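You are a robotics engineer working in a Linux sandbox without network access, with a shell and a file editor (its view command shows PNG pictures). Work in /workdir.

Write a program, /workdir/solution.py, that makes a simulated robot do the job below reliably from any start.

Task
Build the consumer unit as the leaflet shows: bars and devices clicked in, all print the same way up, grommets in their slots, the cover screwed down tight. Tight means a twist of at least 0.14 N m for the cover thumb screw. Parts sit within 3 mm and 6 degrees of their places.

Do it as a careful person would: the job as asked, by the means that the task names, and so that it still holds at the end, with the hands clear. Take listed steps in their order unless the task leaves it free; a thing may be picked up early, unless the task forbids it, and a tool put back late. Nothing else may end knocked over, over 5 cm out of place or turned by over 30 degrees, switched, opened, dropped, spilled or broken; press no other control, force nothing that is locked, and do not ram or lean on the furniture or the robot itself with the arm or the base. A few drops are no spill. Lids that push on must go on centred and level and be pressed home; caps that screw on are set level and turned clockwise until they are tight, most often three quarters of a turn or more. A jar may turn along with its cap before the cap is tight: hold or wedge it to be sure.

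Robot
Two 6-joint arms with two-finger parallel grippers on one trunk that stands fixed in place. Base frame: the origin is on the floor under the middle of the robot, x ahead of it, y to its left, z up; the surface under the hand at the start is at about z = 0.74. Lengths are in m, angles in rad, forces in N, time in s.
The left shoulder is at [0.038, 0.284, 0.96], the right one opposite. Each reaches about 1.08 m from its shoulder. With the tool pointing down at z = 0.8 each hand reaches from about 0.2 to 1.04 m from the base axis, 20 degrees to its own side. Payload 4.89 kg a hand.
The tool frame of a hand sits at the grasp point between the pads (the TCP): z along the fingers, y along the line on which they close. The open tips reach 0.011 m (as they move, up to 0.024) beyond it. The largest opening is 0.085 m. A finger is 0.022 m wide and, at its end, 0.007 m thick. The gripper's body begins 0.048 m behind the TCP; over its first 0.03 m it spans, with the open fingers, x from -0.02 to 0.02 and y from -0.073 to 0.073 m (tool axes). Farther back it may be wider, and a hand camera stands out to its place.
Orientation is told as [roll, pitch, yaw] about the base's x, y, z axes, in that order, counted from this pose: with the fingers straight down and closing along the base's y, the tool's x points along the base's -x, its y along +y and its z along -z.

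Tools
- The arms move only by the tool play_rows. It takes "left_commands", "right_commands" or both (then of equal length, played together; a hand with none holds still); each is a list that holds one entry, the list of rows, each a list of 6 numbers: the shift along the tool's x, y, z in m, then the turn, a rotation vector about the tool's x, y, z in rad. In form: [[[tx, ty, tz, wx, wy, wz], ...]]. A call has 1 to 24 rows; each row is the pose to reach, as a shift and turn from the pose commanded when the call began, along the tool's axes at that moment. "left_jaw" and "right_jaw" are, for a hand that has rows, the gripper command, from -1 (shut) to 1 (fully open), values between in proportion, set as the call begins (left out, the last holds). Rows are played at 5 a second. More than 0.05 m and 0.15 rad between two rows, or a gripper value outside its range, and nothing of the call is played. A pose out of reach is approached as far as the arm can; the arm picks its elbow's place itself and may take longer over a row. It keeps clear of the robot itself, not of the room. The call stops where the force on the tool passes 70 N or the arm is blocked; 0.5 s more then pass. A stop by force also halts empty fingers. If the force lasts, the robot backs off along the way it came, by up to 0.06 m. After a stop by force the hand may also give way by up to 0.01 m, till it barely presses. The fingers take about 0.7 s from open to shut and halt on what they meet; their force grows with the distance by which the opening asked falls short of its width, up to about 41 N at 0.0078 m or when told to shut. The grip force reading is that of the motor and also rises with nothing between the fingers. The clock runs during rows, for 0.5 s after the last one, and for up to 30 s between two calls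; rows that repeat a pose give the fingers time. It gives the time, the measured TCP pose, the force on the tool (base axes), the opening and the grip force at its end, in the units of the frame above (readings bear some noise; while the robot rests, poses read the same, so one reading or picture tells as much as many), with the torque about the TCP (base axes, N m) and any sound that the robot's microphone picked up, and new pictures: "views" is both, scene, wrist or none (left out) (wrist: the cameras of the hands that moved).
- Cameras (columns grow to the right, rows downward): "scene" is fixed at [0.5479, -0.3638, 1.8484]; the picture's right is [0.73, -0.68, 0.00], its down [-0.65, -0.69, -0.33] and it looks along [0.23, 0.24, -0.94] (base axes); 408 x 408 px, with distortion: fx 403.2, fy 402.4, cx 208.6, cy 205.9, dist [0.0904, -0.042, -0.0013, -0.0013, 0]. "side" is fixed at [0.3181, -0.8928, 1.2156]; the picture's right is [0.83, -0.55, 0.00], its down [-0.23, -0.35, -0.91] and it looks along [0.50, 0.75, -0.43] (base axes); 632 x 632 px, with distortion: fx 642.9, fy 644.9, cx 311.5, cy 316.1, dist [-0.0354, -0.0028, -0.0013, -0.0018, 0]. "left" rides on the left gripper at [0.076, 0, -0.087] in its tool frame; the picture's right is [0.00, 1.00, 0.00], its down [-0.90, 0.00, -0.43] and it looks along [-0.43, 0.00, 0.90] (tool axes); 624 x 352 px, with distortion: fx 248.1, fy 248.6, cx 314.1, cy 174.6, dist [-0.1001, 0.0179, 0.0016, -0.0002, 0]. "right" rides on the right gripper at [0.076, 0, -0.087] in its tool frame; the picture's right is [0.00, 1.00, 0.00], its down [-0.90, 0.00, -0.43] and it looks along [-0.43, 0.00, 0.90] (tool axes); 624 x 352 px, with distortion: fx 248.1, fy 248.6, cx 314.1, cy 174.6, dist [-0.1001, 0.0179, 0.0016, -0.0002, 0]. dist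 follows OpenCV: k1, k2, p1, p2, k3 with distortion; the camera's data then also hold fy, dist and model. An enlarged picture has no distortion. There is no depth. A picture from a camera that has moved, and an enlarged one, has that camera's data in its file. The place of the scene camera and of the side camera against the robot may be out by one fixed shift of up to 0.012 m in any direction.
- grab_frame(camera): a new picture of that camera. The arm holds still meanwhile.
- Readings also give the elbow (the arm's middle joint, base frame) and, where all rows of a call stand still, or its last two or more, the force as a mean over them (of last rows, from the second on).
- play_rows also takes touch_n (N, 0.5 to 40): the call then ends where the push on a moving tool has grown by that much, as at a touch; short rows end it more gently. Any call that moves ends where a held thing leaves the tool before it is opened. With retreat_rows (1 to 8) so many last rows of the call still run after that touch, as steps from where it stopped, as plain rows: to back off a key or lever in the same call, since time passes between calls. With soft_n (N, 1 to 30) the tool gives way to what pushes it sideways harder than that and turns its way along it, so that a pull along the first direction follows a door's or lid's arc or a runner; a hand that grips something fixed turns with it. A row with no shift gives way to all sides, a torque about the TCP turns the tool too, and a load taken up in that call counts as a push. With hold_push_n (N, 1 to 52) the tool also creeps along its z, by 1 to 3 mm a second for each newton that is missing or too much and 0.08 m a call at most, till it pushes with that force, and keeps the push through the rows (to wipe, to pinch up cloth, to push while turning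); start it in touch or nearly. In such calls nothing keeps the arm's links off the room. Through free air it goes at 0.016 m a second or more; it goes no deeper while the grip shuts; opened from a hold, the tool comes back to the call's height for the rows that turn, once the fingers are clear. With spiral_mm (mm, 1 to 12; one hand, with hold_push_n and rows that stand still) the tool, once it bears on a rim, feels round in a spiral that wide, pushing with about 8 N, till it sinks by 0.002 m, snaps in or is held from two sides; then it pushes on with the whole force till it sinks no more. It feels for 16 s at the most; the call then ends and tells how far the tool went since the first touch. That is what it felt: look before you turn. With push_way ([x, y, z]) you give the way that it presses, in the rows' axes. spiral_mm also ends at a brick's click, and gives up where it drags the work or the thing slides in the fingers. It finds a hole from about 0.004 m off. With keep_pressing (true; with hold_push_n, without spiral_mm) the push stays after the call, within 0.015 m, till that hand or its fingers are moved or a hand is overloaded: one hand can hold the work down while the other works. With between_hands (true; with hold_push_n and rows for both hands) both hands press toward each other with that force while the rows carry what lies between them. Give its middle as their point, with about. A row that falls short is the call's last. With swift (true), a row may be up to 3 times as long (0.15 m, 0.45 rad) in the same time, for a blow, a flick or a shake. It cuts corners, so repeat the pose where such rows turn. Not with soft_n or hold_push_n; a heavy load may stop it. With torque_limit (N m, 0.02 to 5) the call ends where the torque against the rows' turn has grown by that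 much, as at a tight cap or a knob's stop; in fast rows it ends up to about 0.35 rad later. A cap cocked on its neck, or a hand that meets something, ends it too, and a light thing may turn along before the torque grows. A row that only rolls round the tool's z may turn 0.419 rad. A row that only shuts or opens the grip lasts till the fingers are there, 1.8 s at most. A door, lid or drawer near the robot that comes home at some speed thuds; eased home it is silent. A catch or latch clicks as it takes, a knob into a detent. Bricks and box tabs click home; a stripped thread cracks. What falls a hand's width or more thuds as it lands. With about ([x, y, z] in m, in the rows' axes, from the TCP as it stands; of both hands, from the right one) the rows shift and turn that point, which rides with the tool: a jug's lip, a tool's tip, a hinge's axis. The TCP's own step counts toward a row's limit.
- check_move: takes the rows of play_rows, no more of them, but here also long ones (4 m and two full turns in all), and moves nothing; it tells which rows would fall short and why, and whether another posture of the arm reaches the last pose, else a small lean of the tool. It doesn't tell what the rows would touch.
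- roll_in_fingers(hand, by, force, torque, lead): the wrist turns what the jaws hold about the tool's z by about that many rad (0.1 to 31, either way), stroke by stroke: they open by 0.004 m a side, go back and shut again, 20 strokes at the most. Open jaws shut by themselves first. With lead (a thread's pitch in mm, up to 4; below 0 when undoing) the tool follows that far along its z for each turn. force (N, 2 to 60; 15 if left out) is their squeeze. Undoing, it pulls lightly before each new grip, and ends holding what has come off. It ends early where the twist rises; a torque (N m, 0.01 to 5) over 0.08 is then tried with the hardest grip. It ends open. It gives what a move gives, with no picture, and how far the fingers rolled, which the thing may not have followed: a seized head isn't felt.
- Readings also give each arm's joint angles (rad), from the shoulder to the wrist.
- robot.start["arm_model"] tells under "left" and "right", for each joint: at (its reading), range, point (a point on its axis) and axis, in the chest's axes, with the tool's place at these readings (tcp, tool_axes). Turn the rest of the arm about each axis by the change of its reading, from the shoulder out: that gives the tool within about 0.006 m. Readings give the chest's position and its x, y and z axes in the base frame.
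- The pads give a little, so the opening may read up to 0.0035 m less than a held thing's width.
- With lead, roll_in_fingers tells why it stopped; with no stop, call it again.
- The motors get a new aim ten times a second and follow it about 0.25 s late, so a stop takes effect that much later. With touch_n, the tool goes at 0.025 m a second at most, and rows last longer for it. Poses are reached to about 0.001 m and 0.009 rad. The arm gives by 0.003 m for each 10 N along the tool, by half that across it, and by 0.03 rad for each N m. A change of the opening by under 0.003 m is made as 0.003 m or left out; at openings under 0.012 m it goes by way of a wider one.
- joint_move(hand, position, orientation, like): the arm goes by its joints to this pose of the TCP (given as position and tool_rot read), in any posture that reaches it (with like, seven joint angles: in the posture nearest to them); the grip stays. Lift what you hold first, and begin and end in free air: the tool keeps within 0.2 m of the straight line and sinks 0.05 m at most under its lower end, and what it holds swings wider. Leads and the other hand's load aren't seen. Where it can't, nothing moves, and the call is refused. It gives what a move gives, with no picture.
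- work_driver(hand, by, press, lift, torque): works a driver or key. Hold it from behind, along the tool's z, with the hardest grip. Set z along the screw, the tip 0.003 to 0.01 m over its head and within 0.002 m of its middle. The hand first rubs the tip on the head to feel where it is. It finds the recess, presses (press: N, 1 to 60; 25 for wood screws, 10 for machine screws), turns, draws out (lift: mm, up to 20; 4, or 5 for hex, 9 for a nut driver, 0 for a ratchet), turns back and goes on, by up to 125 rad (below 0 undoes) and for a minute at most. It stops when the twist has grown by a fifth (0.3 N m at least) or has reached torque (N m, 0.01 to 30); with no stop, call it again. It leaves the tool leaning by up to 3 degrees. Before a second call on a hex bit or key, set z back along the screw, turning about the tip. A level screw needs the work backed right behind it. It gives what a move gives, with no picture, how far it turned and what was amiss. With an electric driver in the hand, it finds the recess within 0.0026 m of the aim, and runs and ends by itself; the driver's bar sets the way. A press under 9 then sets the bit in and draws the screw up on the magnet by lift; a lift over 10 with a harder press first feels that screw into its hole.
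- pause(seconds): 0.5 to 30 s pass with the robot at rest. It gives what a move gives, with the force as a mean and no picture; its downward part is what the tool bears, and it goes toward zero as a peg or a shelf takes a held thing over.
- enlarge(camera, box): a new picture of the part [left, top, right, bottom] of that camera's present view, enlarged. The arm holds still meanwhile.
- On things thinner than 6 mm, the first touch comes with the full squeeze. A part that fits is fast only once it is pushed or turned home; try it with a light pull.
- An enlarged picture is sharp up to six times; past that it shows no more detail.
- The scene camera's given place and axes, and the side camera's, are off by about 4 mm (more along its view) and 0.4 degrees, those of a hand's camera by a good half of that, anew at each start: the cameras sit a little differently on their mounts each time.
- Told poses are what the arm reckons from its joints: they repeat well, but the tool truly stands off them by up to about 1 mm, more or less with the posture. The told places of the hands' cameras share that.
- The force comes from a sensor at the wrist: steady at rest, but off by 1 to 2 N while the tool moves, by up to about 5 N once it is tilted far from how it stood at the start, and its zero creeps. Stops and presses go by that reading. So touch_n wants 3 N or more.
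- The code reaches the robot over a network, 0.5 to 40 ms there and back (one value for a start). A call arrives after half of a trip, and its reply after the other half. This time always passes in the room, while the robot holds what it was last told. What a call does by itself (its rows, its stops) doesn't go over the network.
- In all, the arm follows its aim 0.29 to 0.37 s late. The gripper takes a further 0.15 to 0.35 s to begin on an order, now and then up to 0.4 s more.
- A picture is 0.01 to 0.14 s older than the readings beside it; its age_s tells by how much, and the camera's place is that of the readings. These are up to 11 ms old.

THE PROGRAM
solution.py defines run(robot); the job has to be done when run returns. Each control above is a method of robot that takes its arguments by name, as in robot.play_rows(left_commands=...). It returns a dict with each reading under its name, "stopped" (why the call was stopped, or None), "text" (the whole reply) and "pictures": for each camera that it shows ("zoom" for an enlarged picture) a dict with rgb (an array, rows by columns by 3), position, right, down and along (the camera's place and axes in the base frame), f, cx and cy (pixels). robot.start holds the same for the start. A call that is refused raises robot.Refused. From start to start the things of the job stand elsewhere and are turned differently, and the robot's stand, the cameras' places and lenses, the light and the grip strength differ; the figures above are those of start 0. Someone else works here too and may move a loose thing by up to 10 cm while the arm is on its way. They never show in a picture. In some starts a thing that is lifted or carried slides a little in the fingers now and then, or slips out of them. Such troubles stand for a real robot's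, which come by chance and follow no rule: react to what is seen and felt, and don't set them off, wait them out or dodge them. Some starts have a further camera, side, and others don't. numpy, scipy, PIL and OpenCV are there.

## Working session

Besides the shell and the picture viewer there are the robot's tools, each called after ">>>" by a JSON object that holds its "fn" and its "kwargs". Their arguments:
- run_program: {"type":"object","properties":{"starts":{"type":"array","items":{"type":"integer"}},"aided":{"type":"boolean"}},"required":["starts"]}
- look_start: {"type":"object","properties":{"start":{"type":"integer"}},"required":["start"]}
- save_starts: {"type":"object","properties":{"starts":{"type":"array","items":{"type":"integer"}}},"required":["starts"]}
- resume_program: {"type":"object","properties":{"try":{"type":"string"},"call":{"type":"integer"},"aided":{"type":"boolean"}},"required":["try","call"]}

Start 0 reads:
time_s: 0.0
left_position: [0.6175, 0.1938, 1.0297]
left_tool_rot: [0.0, 0.0, 0.0]
left_wrist_force: [0.0, 0.0, 0.0]
left_torque: [0.0, 0.0, 0.0]
left_width: 0.0853
left_finger_force: 0.0
left_joint angles: [0.161, 0.257, 0.0, 1.571, 1.827, 1.571, 0.161]
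left_elbow: [0.1649, 0.3959, 1.3709]
right_position: [0.5837, -0.4217, 1.0856]
right_tool_rot: [0.0, 0.002, 0.0]
right_wrist_force: [0.0, 0.0, 0.0]
right_torque: [0.0, 0.0, 0.0]
right_width: 0.0853
right_finger_force: 0.1
right_joint angles: [-0.262, 0.044, 0.0, 1.672, 1.716, 1.571, -0.262]
right_elbow: [0.0798, -0.4179, 1.3851]
chest position: [0.0, 0.0001, 0.96]
chest axes: [[1.0, 0.0, 0.0], [0.0, 1.0, 0.0], [0.0, 0.0, 1.0]]
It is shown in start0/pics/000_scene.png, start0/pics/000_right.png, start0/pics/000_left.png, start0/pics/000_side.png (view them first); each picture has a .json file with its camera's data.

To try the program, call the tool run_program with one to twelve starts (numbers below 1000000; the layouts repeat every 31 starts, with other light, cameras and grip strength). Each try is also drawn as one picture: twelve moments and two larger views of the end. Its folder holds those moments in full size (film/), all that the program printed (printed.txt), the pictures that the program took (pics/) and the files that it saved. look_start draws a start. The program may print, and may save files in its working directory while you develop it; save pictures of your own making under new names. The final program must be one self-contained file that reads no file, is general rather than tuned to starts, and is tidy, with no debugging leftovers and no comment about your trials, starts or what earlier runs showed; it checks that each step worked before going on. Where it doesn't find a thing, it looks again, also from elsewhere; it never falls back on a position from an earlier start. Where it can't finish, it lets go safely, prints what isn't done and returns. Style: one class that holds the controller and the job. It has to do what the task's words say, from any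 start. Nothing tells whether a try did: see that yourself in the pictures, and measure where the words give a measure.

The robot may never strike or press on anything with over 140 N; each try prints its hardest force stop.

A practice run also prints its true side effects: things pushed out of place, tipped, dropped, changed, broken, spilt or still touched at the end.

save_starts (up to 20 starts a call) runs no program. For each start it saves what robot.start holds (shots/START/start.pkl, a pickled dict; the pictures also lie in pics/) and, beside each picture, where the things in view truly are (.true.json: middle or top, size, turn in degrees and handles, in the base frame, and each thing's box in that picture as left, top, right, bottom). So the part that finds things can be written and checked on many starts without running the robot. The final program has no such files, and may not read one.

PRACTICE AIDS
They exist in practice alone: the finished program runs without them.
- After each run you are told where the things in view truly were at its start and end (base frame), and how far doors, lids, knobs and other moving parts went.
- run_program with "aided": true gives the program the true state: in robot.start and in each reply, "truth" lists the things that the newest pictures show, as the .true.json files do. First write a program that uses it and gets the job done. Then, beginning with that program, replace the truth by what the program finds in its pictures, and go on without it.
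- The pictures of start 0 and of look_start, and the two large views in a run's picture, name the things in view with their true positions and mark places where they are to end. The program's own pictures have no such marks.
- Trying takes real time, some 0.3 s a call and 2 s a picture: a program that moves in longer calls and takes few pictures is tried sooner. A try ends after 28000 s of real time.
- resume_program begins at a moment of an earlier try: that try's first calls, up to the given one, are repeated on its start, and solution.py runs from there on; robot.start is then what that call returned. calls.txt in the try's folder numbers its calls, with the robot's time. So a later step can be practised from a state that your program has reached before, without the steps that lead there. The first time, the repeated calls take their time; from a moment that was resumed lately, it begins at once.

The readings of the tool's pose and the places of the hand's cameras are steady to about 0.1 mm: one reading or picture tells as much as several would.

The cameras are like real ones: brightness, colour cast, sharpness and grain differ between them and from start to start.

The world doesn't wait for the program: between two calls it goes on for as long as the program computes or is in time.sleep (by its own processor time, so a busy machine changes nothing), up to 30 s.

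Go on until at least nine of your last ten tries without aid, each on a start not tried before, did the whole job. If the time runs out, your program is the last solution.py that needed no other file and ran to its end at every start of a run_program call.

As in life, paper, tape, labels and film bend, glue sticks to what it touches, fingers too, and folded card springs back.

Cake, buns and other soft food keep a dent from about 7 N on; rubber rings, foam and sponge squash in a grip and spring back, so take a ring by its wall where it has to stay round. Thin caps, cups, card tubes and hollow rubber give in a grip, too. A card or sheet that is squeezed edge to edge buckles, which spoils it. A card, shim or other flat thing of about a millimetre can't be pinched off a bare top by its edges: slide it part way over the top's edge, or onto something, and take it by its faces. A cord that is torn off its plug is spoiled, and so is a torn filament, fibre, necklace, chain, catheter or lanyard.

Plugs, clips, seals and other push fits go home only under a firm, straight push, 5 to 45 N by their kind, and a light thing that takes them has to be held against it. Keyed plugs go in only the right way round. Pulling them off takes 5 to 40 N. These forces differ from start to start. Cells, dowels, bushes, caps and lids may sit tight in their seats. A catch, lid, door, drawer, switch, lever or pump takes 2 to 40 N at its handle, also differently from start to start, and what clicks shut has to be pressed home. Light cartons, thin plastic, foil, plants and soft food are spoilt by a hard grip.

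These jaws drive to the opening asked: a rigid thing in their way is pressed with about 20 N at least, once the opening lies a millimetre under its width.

```bash
cd /workdir; ls -laR . | head -60; nproc; free -g; python3 -V; python3 -c "import cv2, scipy, numpy; print(cv2.__version__, scipy.__version__, numpy.__version__)"
```

```text
.:
total 16
drwxr-xr-x  4 agent agent 4096 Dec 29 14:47 .
drwxr-xr-x 22 root  root  4096 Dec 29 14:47 ..
drwxr-xr-x  2 agent agent 4096 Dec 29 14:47 pics
drwxr-xr-x  3 agent agent 4096 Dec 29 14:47 start0

./pics:
total 8
drwxr-xr-x 2 agent agent 4096 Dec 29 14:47 .
drwxr-xr-x 4 agent agent 4096 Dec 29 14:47 ..

./start0:
total 12
drwxr-xr-x 3 agent agent 4096 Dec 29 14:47 .
drwxr-xr-x 4 agent agent 4096 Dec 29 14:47 ..
drwxr-xr-x 2 agent agent 4096 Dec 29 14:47 pics

./start0/pics:
total 1552
drwxr-xr-x 2 agent agent   4096 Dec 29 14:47 .
drwxr-xr-x 3 agent agent   4096 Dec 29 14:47 ..
-rw-r--r-- 1 agent agent    276 Jan  1  1970 000_left.json
-rw-r--r-- 1 agent agent 339536 Jan  1  1970 000_left.png
-rw-r--r-- 1 agent agent    274 Jan  1  1970 000_right.json
-rw-r--r-- 1 agent agent 293900 Jan  1  1970 000_right.png
-rw-r--r-- 1 agent agent    277 Jan  1  1970 000_scene.json
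-rw-r--r-- 1 agent agent 282544 Jan  1  1970 000_scene.png
-rw-r--r-- 1 agent agent    278 Jan  1  1970 000_side.json
-rw-r--r-- 1 agent agent 644661 Jan  1  1970 000_side.png
2
               total        used        free      shared  buff/cache   available
Mem:               3           0           3           0           0           3
Swap:              0           0           0
Python 3.13.15
4.12.0 1.16.1 2.3.5
```

View /workdir/start0/pics/000_scene.png

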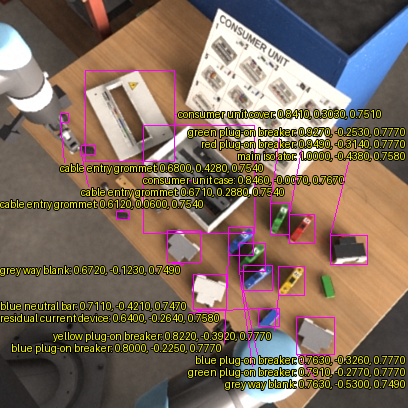

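View /workdir/start0/pics/000_side.png

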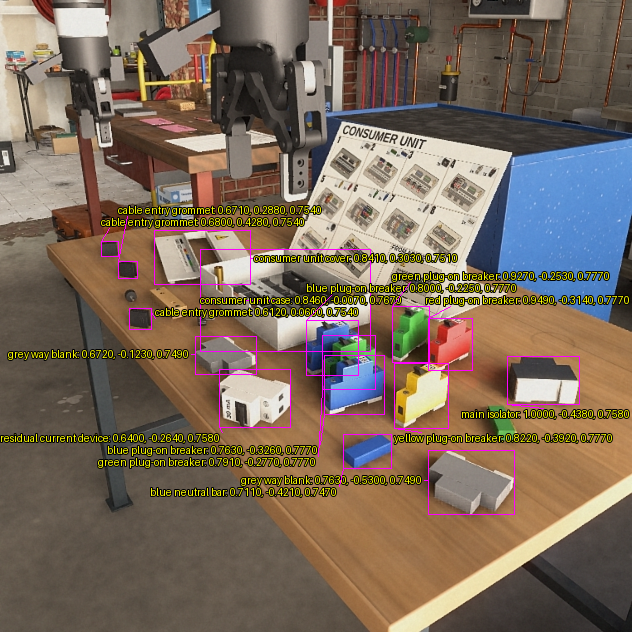

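View /workdir/start0/pics/000_left.png

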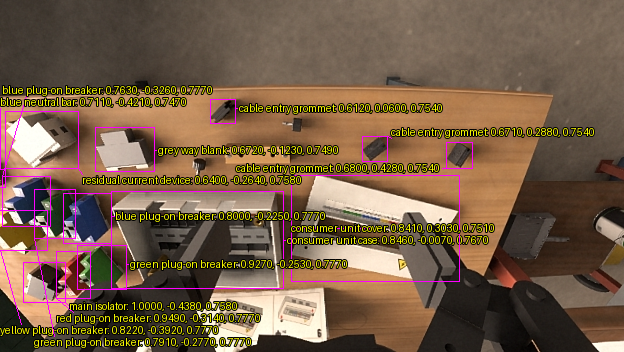

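View /workdir/start0/pics/000_right.png

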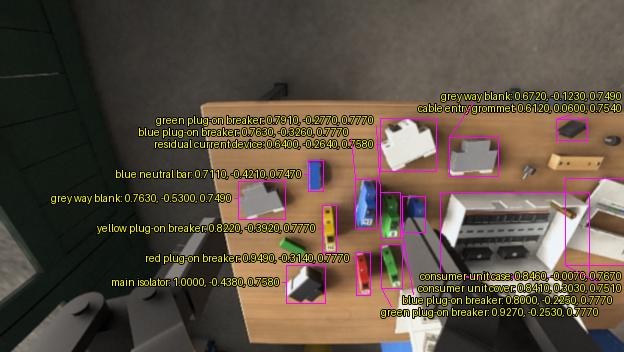

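>>> {"fn": "save_starts", "kwargs": {"starts": [0,1,2,3,4,5,6,7,8,9,10,11,12,13,14,15]}}

```text
shots/0: start.pkl, pics/000_scene.true.json, pics/000_right.true.json, pics/000_left.true.json, pics/000_side.true.json
shots/1: start.pkl, pics/000_scene.true.json, pics/000_right.true.json, pics/000_left.true.json, pics/000_side.true.json
shots/2: start.pkl, pics/000_scene.true.json, pics/000_right.true.json, pics/000_left.true.json, pics/000_side.true.json
shots/3: start.pkl, pics/000_scene.true.json, pics/000_right.true.json, pics/000_left.true.json, pics/000_side.true.json
shots/4: start.pkl, pics/000_scene.true.json, pics/000_right.true.json, pics/000_left.true.json, pics/000_side.true.json
shots/5: start.pkl, pics/000_scene.true.json, pics/000_right.true.json, pics/000_left.true.json, pics/000_side.true.json
shots/6: start.pkl, pics/000_scene.true.json, pics/000_right.true.json, pics/000_left.true.json, pics/000_side.true.json
shots/7: start.pkl, pics/000_scene.true.json, pics/000_right.true.json, pics/000_left.true.json, pics/000_side.true.json
shots/8: start.pkl, pics/000_scene.true.json, pics/000_right.true.json, pics/000_left.true.json, pics/000_side.true.json
shots/9: start.pkl, pics/000_scene.true.json, pics/000_right.true.json, pics/000_left.true.json, pics/000_side.true.json
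shots/10: start.pkl, pics/000_scene.true.json, pics/000_right.true.json, pics/000_left.true.json, pics/000_side.true.json
shots/11: start.pkl, pics/000_scene.true.json, pics/000_right.true.json, pics/000_left.true.json, pics/000_side.true.json
shots/12: start.pkl, pics/000_scene.true.json, pics/000_right.true.json, pics/000_left.true.json, pics/000_side.true.json
shots/13: start.pkl, pics/000_scene.true.json, pics/000_right.true.json, pics/000_left.true.json, pics/000_side.true.json
shots/14: start.pkl, pics/000_scene.true.json, pics/000_right.true.json, pics/000_left.true.json, pics/000_side.true.json
shots/15: start.pkl, pics/000_scene.true.json, pics/000_right.true.json, pics/000_left.true.json, pics/000_side.true.json
```

```bash
cd /workdir; cat start0/pics/*.json; ls shots shots/0 shots/0/pics
```

```text
{"position": [0.5419, 0.1935, 1.1167], "right": [-0.0001, 1.0, -0.0007], "down": [0.9029, 0.0004, 0.4298], "along": [0.4298, -0.0006, -0.9029], "f": 248.1, "cx": 314.1, "cy": 174.6, "fy": 248.6, "dist": [-0.1001, 0.0179, 0.0016, -0.0002, 0], "model": "radial", "age_s": 0.098}{"position": [0.5079, -0.4221, 1.1718], "right": [-0.0011, 1.0, 0.0006], "down": [0.9032, 0.0007, 0.4293], "along": [0.4293, 0.001, -0.9032], "f": 248.1, "cx": 314.1, "cy": 174.6, "fy": 248.6, "dist": [-0.1001, 0.0179, 0.0016, -0.0002, 0], "model": "radial", "age_s": 0.109}{"position": [0.5479, -0.3638, 1.8484], "right": [0.729, -0.6846, 0.0], "down": [-0.6456, -0.6875, -0.3326], "along": [0.2277, 0.2424, -0.9431], "f": 403.2, "cx": 208.6, "cy": 205.9, "fy": 402.4, "dist": [0.0904, -0.042, -0.0013, -0.0013, 0], "model": "radial", "age_s": 0.104}{"position": [0.3181, -0.8928, 1.2156], "right": [0.834, -0.5518, 0.0], "down": [-0.2346, -0.3546, -0.9051], "along": [0.4994, 0.7548, -0.4252], "f":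 642.9, "cx": 311.5, "cy": 316.1, "fy": 644.9, "dist": [-0.0354, -0.0028, -0.0013, -0.0018, 0], "model": "radial", "age_s": 0.11}shots:
0
1
10
11
12
13
14
15
2
3
4
5
6
7
8
9

shots/0:
pics
start.pkl

shots/0/pics:
000_left.json
000_left.png
000_left.true.json
000_right.json
000_right.png
000_right.true.json
000_scene.json
000_scene.png
000_scene.true.json
000_side.json
000_side.png
000_side.true.json
```

```bash
cd /workdir; python3 -c "
import json,pickle
t=json.load(open('shots/0/pics/000_side.true.json'))
print(type(t))
for e in (t if isinstance(t,list) else t.items()): print(e)
s=pickle.load(open('shots/0/start.pkl','rb'))
for k,v in s.items():
    if k=='pictures':
        for c,p in v.items(): print(c,{a:(b if a!='rgb' else b.shape) for a,b in p.items()})
    else: print(k,v)
"
```

```text
<class 'dict'>
('time_s', 0.0)
('things', [{'name': 'consumer unit case', 'centre': [0.846, -0.007, 0.767], 'size': [0.27, 0.18, 0.054], 'yaw': -90.0, 'tilt': 0, 'foot_top_z': [0.74, 0.794], 'box': [200, 249, 370, 351]}, {'name': 'cable entry grommet', 'centre': [0.68, 0.428, 0.754], 'size': [0.032, 0.012, 0.028], 'yaw': -22.0, 'tilt': 0, 'foot_top_z': [0.74, 0.768], 'box': [101, 241, 118, 256]}, {'name': 'cable entry grommet', 'centre': [0.671, 0.288, 0.754], 'size': [0.032, 0.012, 0.028], 'yaw': 132.0, 'tilt': 0, 'foot_top_z': [0.74, 0.768], 'box': [118, 261, 137, 278]}, {'name': 'cable entry grommet', 'centre': [0.612, 0.06, 0.754], 'size': [0.032, 0.012, 0.028], 'yaw': -50.0, 'tilt': 0, 'foot_top_z': [0.74, 0.768], 'box': [129, 308, 151, 329]}, {'name': 'consumer unit cover', 'centre': [0.841, 0.303, 0.751], 'size': [0.27, 0.18, 0.023], 'yaw': -106.0, 'tilt': 0, 'foot_top_z': [0.74, 0.763], 'box': [154, 230, 250, 284]}, {'name': 'main isolator', 'centre': [1.0, -0.438, 0.758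], 'size': [0.036, 0.08, 0.074], 'yaw': -128.0, 'tilt': 90, 'foot_top_z': [0.74, 0.776], 'box': [507, 356, 579, 404]}, {'name': 'residual current device', 'centre': [0.64, -0.264, 0.758], 'size': [0.036, 0.08, 0.074], 'yaw': 28.0, 'tilt': 90, 'foot_top_z': [0.74, 0.776], 'box': [219, 369, 290, 427]}, {'name': 'red plug-on breaker', 'centre': [0.949, -0.314, 0.777], 'size': [0.018, 0.08, 0.074], 'yaw': -81.0, 'tilt': 0, 'foot_top_z': [0.74, 0.814], 'box': [428, 318, 472, 370]}, {'name': 'yellow plug-on breaker', 'centre': [0.822, -0.392, 0.777], 'size': [0.018, 0.08, 0.074], 'yaw': -84.0, 'tilt': 0, 'foot_top_z': [0.74, 0.814], 'box': [394, 363, 448, 428]}, {'name': 'blue plug-on breaker', 'centre': [0.8, -0.225, 0.777], 'size': [0.018, 0.08, 0.074], 'yaw': -90.0, 'tilt': 0, 'foot_top_z': [0.74, 0.814], 'box': [306, 320, 358, 375]}, {'name': 'blue plug-on breaker', 'centre': [0.763, -0.326, 0.777], 'size': [0.018, 0.08, 0.074], 'yaw': -97.0, 'tilt': 0, 'foot_top_z': [0.74, 0.814], 'box': [324, 355, 384, 414]}, {'name': 'green plug-on breaker', 'centre': [0.927, -0.253, 0.777], 'size': [0.018, 0.08, 0.074], 'yaw': -71.0, 'tilt': 0, 'foot_top_z': [0.74, 0.814], 'box': [392, 306, 429, 362]}, {'name': 'green plug-on breaker', 'centre': [0.791, -0.277, 0.777], 'size': [0.018, 0.08, 0.074], 'yaw': -88.0, 'tilt': 0, 'foot_top_z': [0.74, 0.814], 'box': [322, 335, 375, 389]}, {'name': 'grey way blank', 'centre': [0.672, -0.123, 0.749], 'size': [0.018, 0.08, 0.066], 'yaw': 4.0, 'tilt': 90, 'foot_top_z': [0.74, 0.758], 'box': [195, 336, 256, 374]}, {'name': 'grey way blank', 'centre': [0.763, -0.53, 0.749], 'size': [0.018, 0.08, 0.066], 'yaw': 18.0, 'tilt': 90, 'foot_top_z': [0.74, 0.758], 'box': [428, 450, 514, 514]}, {'name': 'blue neutral bar', 'centre': [0.711, -0.421, 0.747], 'size':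 [0.056, 0.014, 0.025], 'yaw': -179.0, 'tilt': 90, 'foot_top_z': [0.74, 0.754], 'box': [343, 434, 391, 468]}])
stopped None
text time_s: 0.0
left_position: [0.6175, 0.1938, 1.0297]
left_tool_rot: [0.0, 0.0, 0.0]
left_wrist_force: [0.0, 0.0, 0.0]
left_torque: [0.0, 0.0, 0.0]
left_width: 0.0853
left_finger_force: 0.0
left_joint angles: [0.161, 0.257, 0.0, 1.571, 1.827, 1.571, 0.161]
left_elbow: [0.1649, 0.3959, 1.3709]
right_position: [0.5837, -0.4217, 1.0856]
right_tool_rot: [0.0, 0.002, 0.0]
right_wrist_force: [0.0, 0.0, 0.0]
right_torque: [0.0, 0.0, 0.0]
right_width: 0.0853
right_finger_force: 0.1
right_joint angles: [-0.262, 0.044, 0.0, 1.672, 1.716, 1.571, -0.262]
right_elbow: [0.0798, -0.4179, 1.3851]
chest position: [0.0, 0.0001, 0.96]
chest axes: [[1.0, 0.0, 0.0], [0.0, 1.0, 0.0], [0.0, 0.0, 1.0]]
time_s 0.0
left_position [0.6175, 0.1938, 1.0297]
left_tool_rot [0.0, 0.0, 0.0]
left_wrist_force [0.0, 0.0, 0.0]
left_torque [0.0, 0.0, 0.0]
left_width 0.0853
left_finger_force 0.0
left_joint angles [0.161, 0.257, 0.0, 1.571, 1.827, 1.571, 0.161]
left_elbow [0.1649, 0.3959, 1.3709]
right_position [0.5837, -0.4217, 1.0856]
right_tool_rot [0.0, 0.002, 0.0]
right_wrist_force [0.0, 0.0, 0.0]
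right_torque [0.0, 0.0, 0.0]
right_width 0.0853
right_finger_force 0.1
right_joint angles [-0.262, 0.044, 0.0, 1.672, 1.716, 1.571, -0.262]
right_elbow [0.0798, -0.4179, 1.3851]
chest position [0.0, 0.0001, 0.96]
chest axes [[1.0, 0.0, 0.0], [0.0, 1.0, 0.0], [0.0, 0.0, 1.0]]
scene {'position': array([ 0.5479, -0.3638,  1.8484]), 'right': array([ 0.729 , -0.6846,  0.    ]), 'down': array([-0.6456, -0.6875, -0.3326]), 'along': array([ 0.2277,  0.2424, -0.9431]), 'f': 403.2, 'cx': 208.6, 'cy': 205.9, 'fy': 402.4, 'dist': array([ 0.0904, -0.042 , -0.0013, -0.0013,  0.    ]), 'model': 'radial', 'age_s': 0.104, 'rgb': (408, 408, 3)}
right {'position': array([ 0.5079, -0.4221,  1.1718]), 'right': array([-1.1e-03,  1.0e+00,  6.0e-04]), 'down': array([9.032e-01, 7.000e-04, 4.293e-01]), 'along': array([ 0.4293,  0.001 , -0.9032]), 'f': 248.1, 'cx': 314.1, 'cy': 174.6, 'fy': 248.6, 'dist': array([-0.1001,  0.0179,  0.0016, -0.0002,  0.    ]), 'model': 'radial', 'age_s': 0.109, 'rgb': (352, 624, 3)}
left {'position': array([0.5419, 0.1935, 1.1167]), 'right': array([-1.e-04,  1.e+00, -7.e-04]), 'down': array([9.029e-01, 4.000e-04, 4.298e-01]), 'along': array([ 4.298e-01, -6.000e-04, -9.029e-01]), 'f': 248.1, 'cx': 314.1, 'cy': 174.6, 'fy': 248.6, 'dist': array([-0.1001,  0.0179,  0.0016, -0.0002,  0.    ]), 'model': 'radial', 'age_s': 0.098, 'rgb': (352, 624, 3)}
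side {'position': array([ 0.3181, -0.8928,  1.2156]), 'right': array([ 0.834 , -0.5518,  0.    ]), 'down': array([-0.2346, -0.3546, -0.9051]), 'along': array([ 0.4994,  0.7548, -0.4252]), 'f': 642.9, 'cx': 311.5, 'cy': 316.1, 'fy': 644.9, 'dist': array([-0.0354, -0.0028, -0.0013, -0.0018,  0.    ]), 'model': 'radial', 'age_s': 0.11, 'rgb': (632, 632, 3)}
arm_model {'left': {'at': [0.16074, 0.25604, 0.0, 1.57132, 1.82701, 1.57027, 0.16057], 'range': [[-2.96706, 2.96706], [-1.65806, 1.95477], [0.0, 0.0], [0.03491, 2.86234], [-1.15192, 4.76475], [-2.96706, 2.96706], [-3.05433, 3.05433]], 'point': [[0.06, 0.42, 0.0], [0.0379, 0.2838, 0.0], [0.0379, 0.2838, 0.0], [0.1651, 0.3959, 0.4111], [0.5394, 0.3351, 0.3117], [0.5191, 0.2098, 0.3117], [0.6177, 0.1937, 0.2117]], 'axis': [[0.0, 0.0, -1.0], [0.1601, 0.9871, 0.0], [0.0, 0.0, 0.0], [0.1601, 0.9871, 0.0], [-0.1601, -0.9871, 0.0], [0.9871, -0.1601, -0.0002], [0.0003, 0.0004, 1.0]], 'slides': [False, False, False, False, False, False, False], 'tcp': [0.6177, 0.1937, 0.0696], 'tool_axes': [[-1.0, 0.0002, 0.0003], [0.0002, 1.0, -0.0004], [-0.0003, -0.0004, -1.0]]}, 'right': {'at': [-0.26215, 0.04381, 0.0, 1.6729, 1.71548, 1.57062, -0.26267], 'range': [[-2.96706, 2.96706], [-1.65806, 1.95477], [0.0, 0.0], [0.03491, 2.86234], [-1.15192, 4.76475], [-2.96706, 2.96706], [-3.05433, 3.05433]], 'point': [[0.06, -0.42, 0.0], [0.0958, -0.2867, 0.0], [0.0958, -0.2867, 0.0], [0.0798, -0.4181, 0.4246], [0.4544, -0.5186, 0.3676], [0.4873, -0.3959, 0.3676], [0.5838, -0.4218, 0.2675]], 'axis': [[0.0, 0.0, 1.0], [0.2591, 0.9658, 0.0], [0.0, 0.0, 0.0], [0.2591, 0.9658, 0.0], [-0.2591, -0.9658, 0.0], [-0.9658, 0.2591, 0.0011], [-0.001, 0.0005, -1.0]], 'slides': [False, False, False, False, False, False, False], 'tcp': [0.5836, -0.4217, 0.1255], 'tool_axes':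 [[-1.0, -0.0005, 0.001], [-0.0005, 1.0, 0.0005], [-0.001, 0.0005, -1.0]]}}
```

```bash
cd /workdir; mkdir -p tmp; cat > show_true.py <<'E'
import json,sys,glob
def things(s):
    out={}
    for f in sorted(glob.glob(f'shots/{s}/pics/*.true.json')):
        t=json.load(open(f))
        for k in t:
            if k not in('time_s','things'): print('extra',k,t[k])
        for e in t['things']:
            out[(e['name'],tuple(e.get('centre',e.get('top',[]))))]=e
    return sorted(out.values(),key=lambda e:e['name'])
if __name__=='__main__':
  for s in sys.argv[1:]:
    print('--',s)
    for e in things(s):
        print(e['name'],e['centre'],e['size'],e['yaw'],e['tilt'],{k:v for k,v in e.items() if k not in('name','centre','size','yaw','tilt','box','foot_top_z')} or '')
E
python3 show_true.py 0 1 2
python3 -c "
from PIL import Image
import glob,os
W=Image.new('RGB',(408*4,408*4))
for s in range(16):
    W.paste(Image.open(f'shots/{s}/pics/000_scene.png').resize((408,408)),(408*(s%4),408*(s//4)))
    print(s,[ (os.path.basename(f),Image.open(f).size) for f in glob.glob(f'shots/{s}/pics/*.png')])
W.save('tmp/a.png')"
```

```text
-- 0
blue neutral bar [0.711, -0.421, 0.747] [0.056, 0.014, 0.025] -179.0 90 
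blue plug-on breaker [0.8, -0.225, 0.777] [0.018, 0.08, 0.074] -90.0 0 
blue plug-on breaker [0.763, -0.326, 0.777] [0.018, 0.08, 0.074] -97.0 0 
cable entry grommet [0.68, 0.428, 0.754] [0.032, 0.012, 0.028] -22.0 0 
cable entry grommet [0.671, 0.288, 0.754] [0.032, 0.012, 0.028] 132.0 0 
cable entry grommet [0.612, 0.06, 0.754] [0.032, 0.012, 0.028] -50.0 0 
consumer unit case [0.846, -0.007, 0.767] [0.27, 0.18, 0.054] -90.0 0 
consumer unit cover [0.841, 0.303, 0.751] [0.27, 0.18, 0.023] -106.0 0 
green plug-on breaker [0.927, -0.253, 0.777] [0.018, 0.08, 0.074] -71.0 0 
green plug-on breaker [0.791, -0.277, 0.777] [0.018, 0.08, 0.074] -88.0 0 
grey way blank [0.672, -0.123, 0.749] [0.018, 0.08, 0.066] 4.0 90 
grey way blank [0.763, -0.53, 0.749] [0.018, 0.08, 0.066] 18.0 90 
main isolator [1.0, -0.438, 0.758] [0.036, 0.08, 0.074] -128.0 90 
red plug-on breaker [0.949, -0.314, 0.777] [0.018, 0.08, 0.074] -81.0 0 
residual current device [0.64, -0.264, 0.758] [0.036, 0.08, 0.074] 28.0 90 
yellow plug-on breaker [0.822, -0.392, 0.777] [0.018, 0.08, 0.074] -84.0 0 
-- 1
blue neutral bar [0.798, -0.21, 0.747] [0.056, 0.014, 0.025] -166.0 90 
blue plug-on breaker [0.904, -0.141, 0.777] [0.018, 0.08, 0.074] -95.0 0 
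blue plug-on breaker [0.789, -0.298, 0.777] [0.018, 0.08, 0.074] -93.0 0 
cable entry grommet [0.761, 0.217, 0.754] [0.032, 0.012, 0.028] -100.0 0 
cable entry grommet [0.733, 0.398, 0.754] [0.032, 0.012, 0.028] -148.0 0 
cable entry grommet [0.62, 0.344, 0.754] [0.032, 0.012, 0.028] 51.0 0 
consumer unit case [0.85, 0.03, 0.767] [0.27, 0.18, 0.054] -90.0 0 
consumer unit cover [0.914, 0.376, 0.751] [0.27, 0.18, 0.023] -84.0 0 
green plug-on breaker [0.913, -0.29, 0.777] [0.018, 0.08, 0.074] -105.0 0 
green plug-on breaker [0.8, -0.151, 0.777] [0.018, 0.08, 0.074] -79.0 0 
grey way blank [0.826, -0.453, 0.749] [0.018, 0.08, 0.066] 73.0 90 
grey way blank [0.646, -0.293, 0.749] [0.018, 0.08, 0.066] -77.0 90 
main isolator [1.014, -0.298, 0.758] [0.036, 0.08, 0.074] 94.0 90 
red plug-on breaker [0.923, -0.194, 0.777] [0.018, 0.08, 0.074] -106.0 0 
residual current device [0.639, -0.04, 0.758] [0.036, 0.08, 0.074] 2.0 90 
yellow plug-on breaker [0.721, -0.381, 0.777] [0.018, 0.08, 0.074] -109.0 0 
-- 2
blue neutral bar [0.731, -0.232, 0.747] [0.056, 0.014, 0.025] -72.0 90 
blue plug-on breaker [0.852, -0.045, 0.777] [0.018, 0.08, 0.074] -91.0 0 
blue plug-on breaker [0.824, -0.195, 0.777] [0.018, 0.08, 0.074] -90.0 0 
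cable entry grommet [0.713, 0.47, 0.754] [0.032, 0.012, 0.028] -71.0 0 
cable entry grommet [0.703, 0.102, 0.754] [0.032, 0.012, 0.028] 68.0 0 
cable entry grommet [0.73, 0.561, 0.754] [0.032, 0.012, 0.028] -116.0 0 
consumer unit case [0.889, 0.117, 0.767] [0.27, 0.18, 0.054] -92.0 0 
consumer unit cover [0.919, 0.465, 0.751] [0.27, 0.18, 0.023] -75.0 0 
green plug-on breaker [0.924, -0.224, 0.777] [0.018, 0.08, 0.074] -97.0 0 
green plug-on breaker [0.82, -0.135, 0.777] [0.018, 0.08, 0.074] -90.0 0 
grey way blank [0.71, -0.131, 0.749] [0.018, 0.08, 0.066] 30.0 90 
grey way blank [1.019, -0.229, 0.749] [0.018, 0.08, 0.066] -32.0 90 
main isolator [1.076, -0.333, 0.758] [0.036, 0.08, 0.074] 13.0 90 
red plug-on breaker [0.92, -0.112, 0.777] [0.018, 0.08, 0.074] -81.0 0 
residual current device [0.709, -0.003, 0.758] [0.036, 0.08, 0.074] -160.0 90 
yellow plug-on breaker [0.832, -0.276, 0.777] [0.018, 0.08, 0.074] -102.0 0 
0 [('000_scene.png', (408, 408)), ('000_left.png', (624, 352)), ('000_right.png', (624, 352)), ('000_side.png', (632, 632))]
1 [('000_scene.png', (408, 408)), ('000_left.png', (624, 352)), ('000_right.png', (624, 352)), ('000_side.png', (632, 632))]
2 [('000_scene.png', (408, 408)), ('000_left.png', (624, 352)), ('000_right.png', (624, 352)), ('000_side.png', (632, 632))]
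3 [('000_scene.png', (408, 408)), ('000_left.png', (624, 352)), ('000_right.png', (624, 352)), ('000_side.png', (632, 632))]
4 [('000_scene.png', (408, 408)), ('000_left.png', (624, 352)), ('000_right.png', (624, 352)), ('000_side.png', (632, 632))]
5 [('000_scene.png', (408, 408)), ('000_left.png', (624, 352)), ('000_right.png', (624, 352)), ('000_side.png', (632, 632))]
6 [('000_scene.png', (408, 408)), ('000_left.png', (624, 352)), ('000_right.png', (624, 352)), ('000_side.png', (632, 632))]
7 [('000_scene.png', (408, 408)), ('000_left.png', (624, 352)), ('000_right.png', (624, 352)), ('000_side.png', (632, 632))]
8 [('000_scene.png', (408, 408)), ('000_left.png', (624, 352)), ('000_right.png', (624, 352)), ('000_side.png', (632, 632))]
9 [('000_scene.png', (408, 408)), ('000_left.png', (624, 352)), ('000_right.png', (624, 352)), ('000_side.png', (632, 632))]
10 [('000_scene.png', (408, 408)), ('000_left.png', (624, 352)), ('000_right.png', (624, 352)), ('000_side.png', (632, 632))]
11 [('000_scene.png', (408, 408)), ('000_left.png', (624, 352)), ('000_right.png', (624, 352)), ('000_side.png', (632, 632))]
12 [('000_scene.png', (408, 408)), ('000_left.png', (624, 352)), ('000_right.png', (624, 352)), ('000_side.png', (632, 632))]
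13 [('000_scene.png', (408, 408)), ('000_left.png', (624, 352)), ('000_right.png', (624, 352)), ('000_side.png', (632, 632))]
14 [('000_scene.png', (408, 408)), ('000_left.png', (624, 352)), ('000_right.png', (624, 352)), ('000_side.png', (632, 632))]
15 [('000_scene.png', (408, 408)), ('000_left.png', (624, 352)), ('000_right.png', (624, 352)), ('000_side.png', (632, 632))]
```

View /workdir/tmp/a.png

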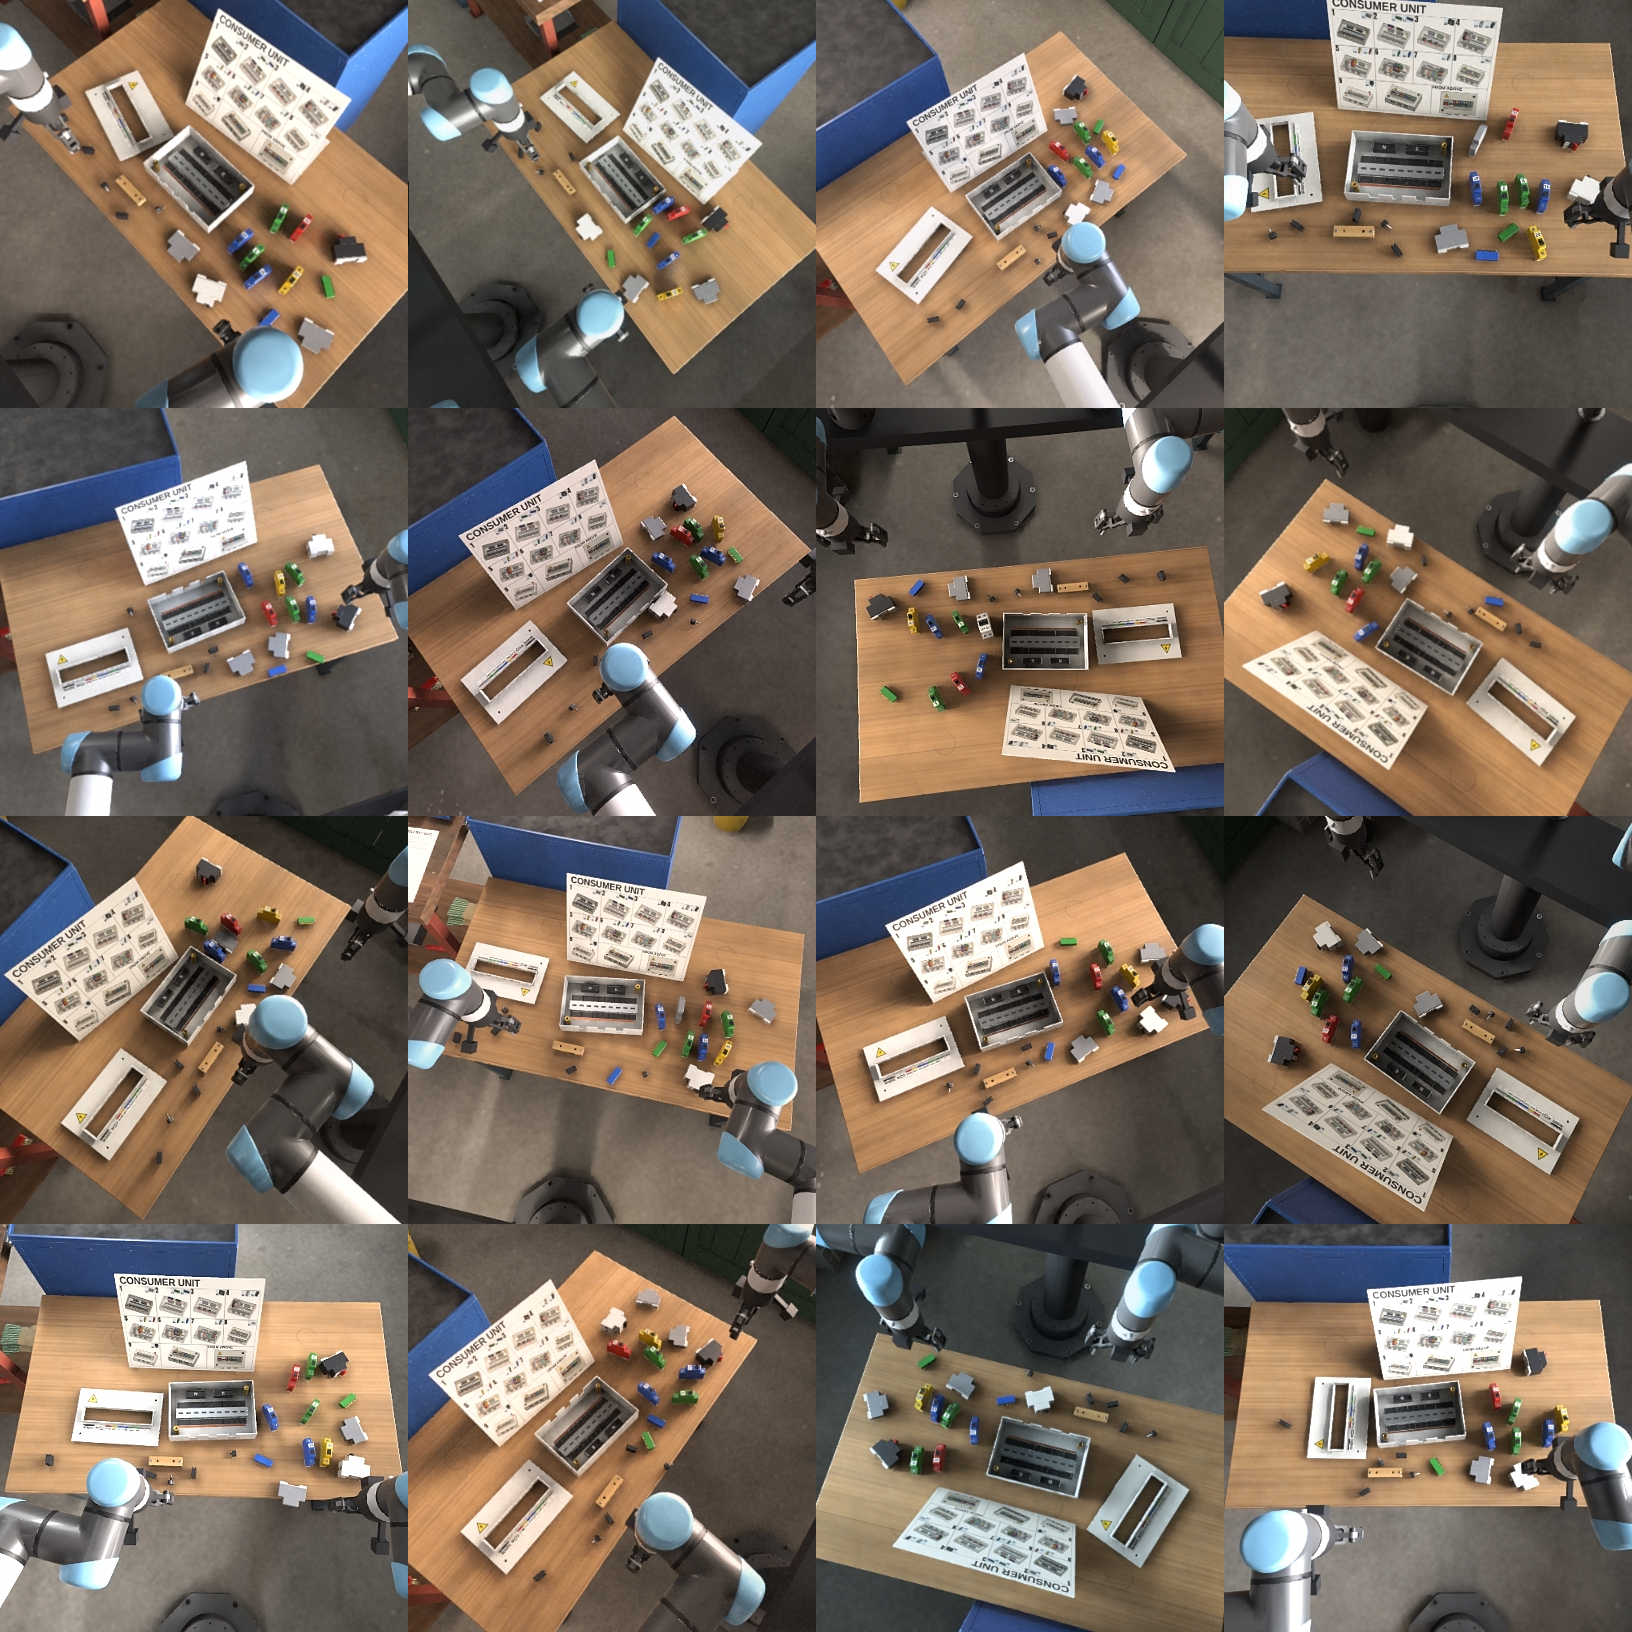

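```bash
cd /workdir; cat > solution.py <<'E'
import numpy as np, json
from PIL import Image
from scipy.spatial.transform import Rotation as Rot
R0=np.diag([-1.,1,-1])
def run(robot):
    print(json.dumps(robot.start.get('truth'),default=str)[:6000])
    r=robot.joint_move(hand='left',position=[0.93,0.0,1.0],orientation=[0,-0.5,0])
    print(r['text'])
    r=robot.grab_frame(camera='left'); print(r['text']); print(r.keys())
    Image.fromarray(r['pictures']['left']['rgb']).save('l0.png')
    r=robot.enlarge(camera='side',box=[290,115,510,300]); print(r['text'])
    p=r['pictures']['zoom']; print({k:v for k,v in p.items() if k!='rgb'},p['rgb'].shape)
    Image.fromarray(p['rgb']).save('z0.png')
    r=robot.enlarge(camera='left',box=[160,0,470,200])
    p=r['pictures']['zoom']; print({k:v for k,v in p.items() if k!='rgb'},p['rgb'].shape)
    Image.fromarray(p['rgb']).save('z1.png')
E
```

```text
(no output)
```

>>> {"fn": "run_program", "kwargs": {"starts": [0], "aided": true}}

```text
start 0: the program ran to its end; ended at 3 s after 4 calls; force stops 0; side effects: none; picture: runs/002_start0/film.png
truly, at the start (base frame, m): consumer unit case middle [0.846, -0.007, 0.767], turned -90.0 degrees; cable entry grommet middle [0.68, 0.428, 0.754], turned -22.0 degrees; cable entry grommet middle [0.671, 0.288, 0.754], turned 132.0 degrees; cable entry grommet middle [0.612, 0.06, 0.754], turned -50.0 degrees; consumer unit cover middle [0.841, 0.303, 0.751], turned -106.0 degrees; main isolator middle [1.0, -0.438, 0.758], turned -128.0 degrees; residual current device middle [0.64, -0.264, 0.758], turned 28.0 degrees; red plug-on breaker middle [0.949, -0.314, 0.777], turned -81.0 degrees; yellow plug-on breaker middle [0.822, -0.392, 0.777], turned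 -84.0 degrees; blue plug-on breaker middle [0.8, -0.225, 0.777], turned -90.0 degrees; blue plug-on breaker middle [0.763, -0.326, 0.777], turned -97.0 degrees; green plug-on breaker middle [0.927, -0.253, 0.777], turned -71.0 degrees; green plug-on breaker middle [0.791, -0.277, 0.777], turned -88.0 degrees; grey way blank middle [0.672, -0.123, 0.749], turned 4.0 degrees; grey way blank middle [0.763, -0.53, 0.749], turned 18.0 degrees; blue neutral bar middle [0.711, -0.421, 0.747], turned -179.0 degrees
truly, at the end (base frame, m): consumer unit case middle [0.846, -0.007, 0.767], turned -90.0 degrees; cable entry grommet middle [0.68, 0.428, 0.754], turned -22.0 degrees; cable entry grommet middle [0.671, 0.288, 0.754], turned 132.0 degrees; cable entry grommet middle [0.612, 0.06, 0.754], turned -50.0 degrees; consumer unit cover middle [0.841, 0.303, 0.751], turned -106.0 degrees; main isolator middle [1.0, -0.438, 0.758], turned -128.0 degrees; residual current device middle [0.64, -0.264, 0.758], turned 28.0 degrees; red plug-on breaker middle [0.949, -0.314, 0.777], turned -81.0 degrees; yellow plug-on breaker middle [0.822, -0.392, 0.777], turned -84.0 degrees; blue plug-on breaker middle [0.8, -0.225, 0.777], turned -90.0 degrees; blue plug-on breaker middle [0.763, -0.326, 0.777], turned -97.0 degrees; green plug-on breaker middle [0.927, -0.253, 0.777], turned -71.0 degrees; green plug-on breaker middle [0.791, -0.277, 0.777], turned -88.0 degrees; grey way blank middle [0.672, -0.123, 0.749], turned 4.0 degrees; grey way blank middle [0.763, -0.53, 0.749], turned 18.0 degrees; blue neutral bar middle [0.711, -0.421, 0.747], turned -179.0 degrees
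"centre": [0.822, -0.392, 0.777], "size": [0.018, 0.08, 0.074], "yaw": -84.0, "tilt": 0, "foot_top_z": [0.74, 0.814]}, {"name": "blue plug-on breaker", "centre": [0.8, -0.225, 0.777], "size": [0.018, 0.08, 0.074], "yaw": -90.0, "tilt": 0, "foot_top_z": [0.74, 0.814]}, {"name": "blue plug-on breaker", "centre": [0.763, -0.326, 0.777], "size": [0.018, 0.08, 0.074], "yaw": -97.0, "tilt": 0, "foot_top_z": [0.74, 0.814]}, {"name": "green plug-on breaker", "centre": [0.927, -0.253, 0.777], "size": [0.018, 0.08, 0.074], "yaw": -71.0, "tilt": 0, "foot_top_z": [0.74, 0.814]}, {"name": "green plug-on breaker", "centre": [0.791, -0.277, 0.777], "size": [0.018, 0.08, 0.074], "yaw": -88.0, "tilt": 0, "foot_top_z": [0.74, 0.814]}, {"name": "grey way blank", "centre": [0.672, -0.123, 0.749], "size": [0.018, 0.08, 0.066], "yaw": 4.0, "tilt": 90, "foot_top_z": [0.74, 0.758]}, {"name": "grey way blank", "centre": [0.763, -0.53, 0.749], "size": [0.018, 0.08, 0.066], "yaw": 18.0, "tilt": 90, "foot_top_z": [0.74, 0.758]}, {"name": "blue neutral bar", "centre": [0.711, -0.421, 0.747], "size": [0.056, 0.014, 0.025], "yaw": -179.0, "tilt": 90, "foot_top_z": [0.74, 0.754]}]
time_s: 2.2
left_position: [0.9302, 0.0001, 0.9996]
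left_tool_rot: [0.002, -0.496, 0.002]
left_wrist_force: [0.9, -0.3, 1.2]
left_torque: [0.04, 0.26, 0.0]
left_width: 0.0853
left_finger_force: 0.1
left_joint angles: [0.353, 1.068, 0.0, 0.497, 2.033, 1.738, 0.314]
left_elbow: [0.4069, 0.2851, 1.165]
right_position: [0.5836, -0.422, 1.0856]
right_tool_rot: [0.0, 0.002, 0.0]
right_wrist_force: [-0.1, 0.3, 0.3]
right_torque: [-0.04, 0.0, 0.01]
right_width: 0.0853
right_finger_force: 0.1
right_joint angles: [-0.262, 0.044, 0.0, 1.674, 1.716, 1.571, -0.264]
right_elbow: [0.0798, -0.4179, 1.3851]
chest position: [0.0, 0.0001, 0.96]
chest axes: [[1.0, -0.0001, 0.0], [0.0001, 1.0, 0.0], [0.0, 0.0, 1.0]]
taken
dict_keys(['stopped', 'text', 'taken', 'truth', 'pictures'])
2.85 times; it has an f, cx and cy of its own
{'position': array([ 0.3181, -0.8928,  1.2156]), 'right': array([ 0.834 , -0.5518,  0.    ]), 'down': array([-0.2346, -0.3546, -0.9051]), 'along': array([ 0.4994,  0.7548, -0.4252]), 'f': 1833.1, 'cx': 61.1, 'cy': 626.5, 'age_s': 0.087} (632, 632, 3)
{'position': array([ 8.2180e-01, -6.0000e-04,  1.0398e+00]), 'right': array([-3.5e-03,  1.0e+00,  5.0e-04]), 'down': array([0.5887, 0.0016, 0.8083]), 'along': array([ 0.8083,  0.0032, -0.5887]), 'f': 398.3, 'cx': 309.9, 'cy': 307.9, 'age_s': 0.102} (350, 624, 3)
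```

```bash
cd /workdir; ls -R runs/002_start0 | head -50; cat runs/002_start0/calls.txt
```

```text
runs/002_start0:
calls.txt
film
film.png
l0.png
pics
printed.txt
solution.py
z0.png
z1.png

runs/002_start0/film:
00_0s.png
01_0s.png
02_0s.png
03_0s.png
04_0s.png
05_0s.png
06_3s.png
07_3s.png
08_3s.png
09_3s.png
10_3s.png
11_3s.png

runs/002_start0/pics:
000_left.json
000_left.png
000_right.json
000_right.png
000_scene.json
000_scene.png
000_side.json
000_side.png
002_left.json
002_left.png
003_zoom.json
003_zoom.png
004_zoom.json
004_zoom.png
1 2.2 s joint_move
2 2.3 s grab_frame
3 2.4 s enlarge
4 2.7 s enlarge
```

View /workdir/runs/002_start0/film.png

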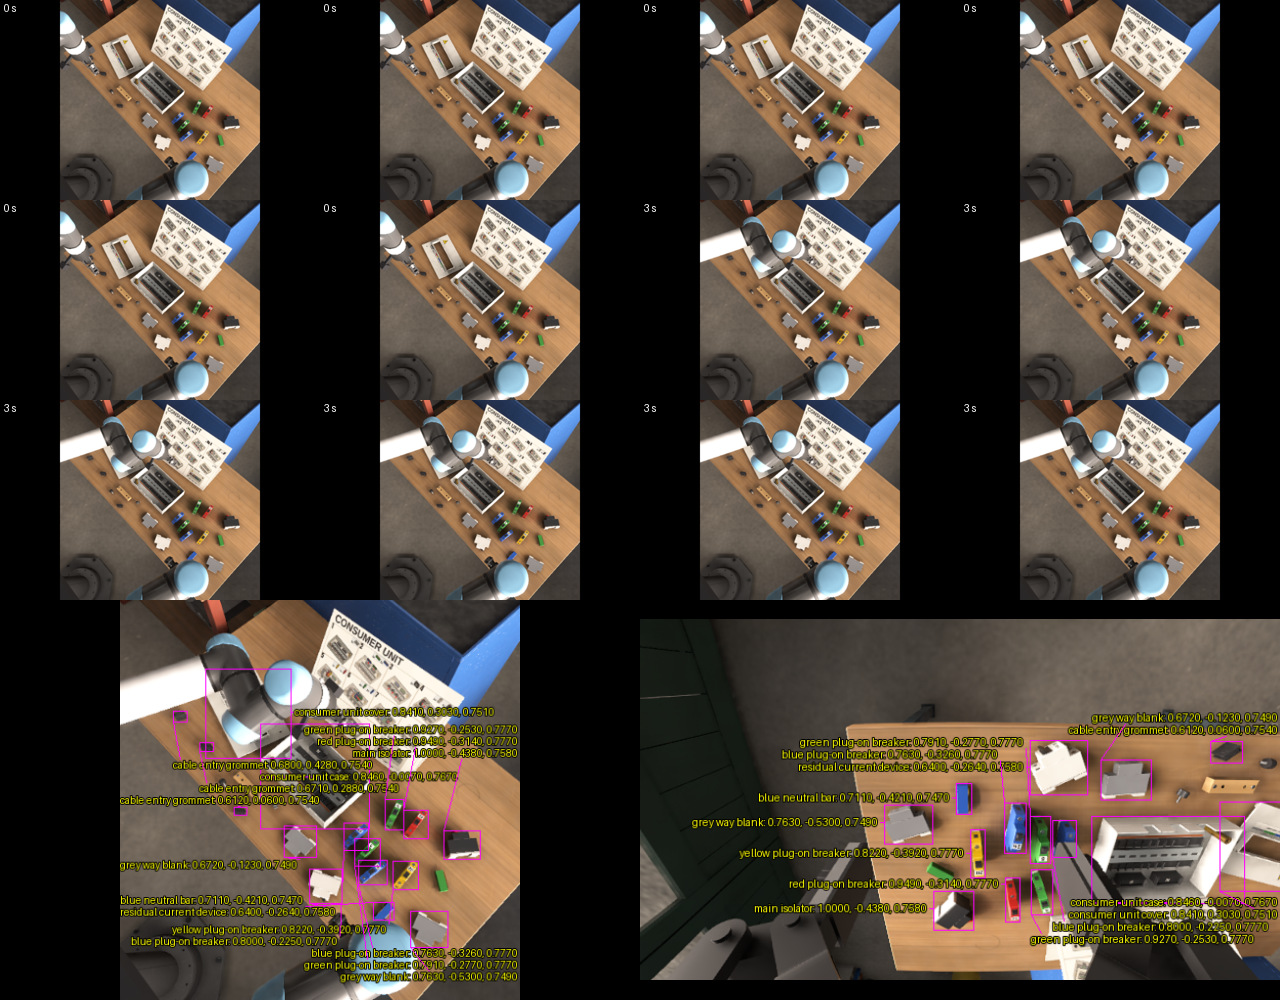

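```bash
cd /workdir; python3 -c "
from PIL import Image
d='runs/002_start0/'
W=Image.new('RGB',(1256,704))
W.paste(Image.open(d+'z0.png'),(0,0));W.paste(Image.open(d+'l0.png').rotate(180),(632,0));W.paste(Image.open(d+'z1.png').rotate(180),(632,352));W.save('tmp/a.png')"
```

```text
(no output)
```

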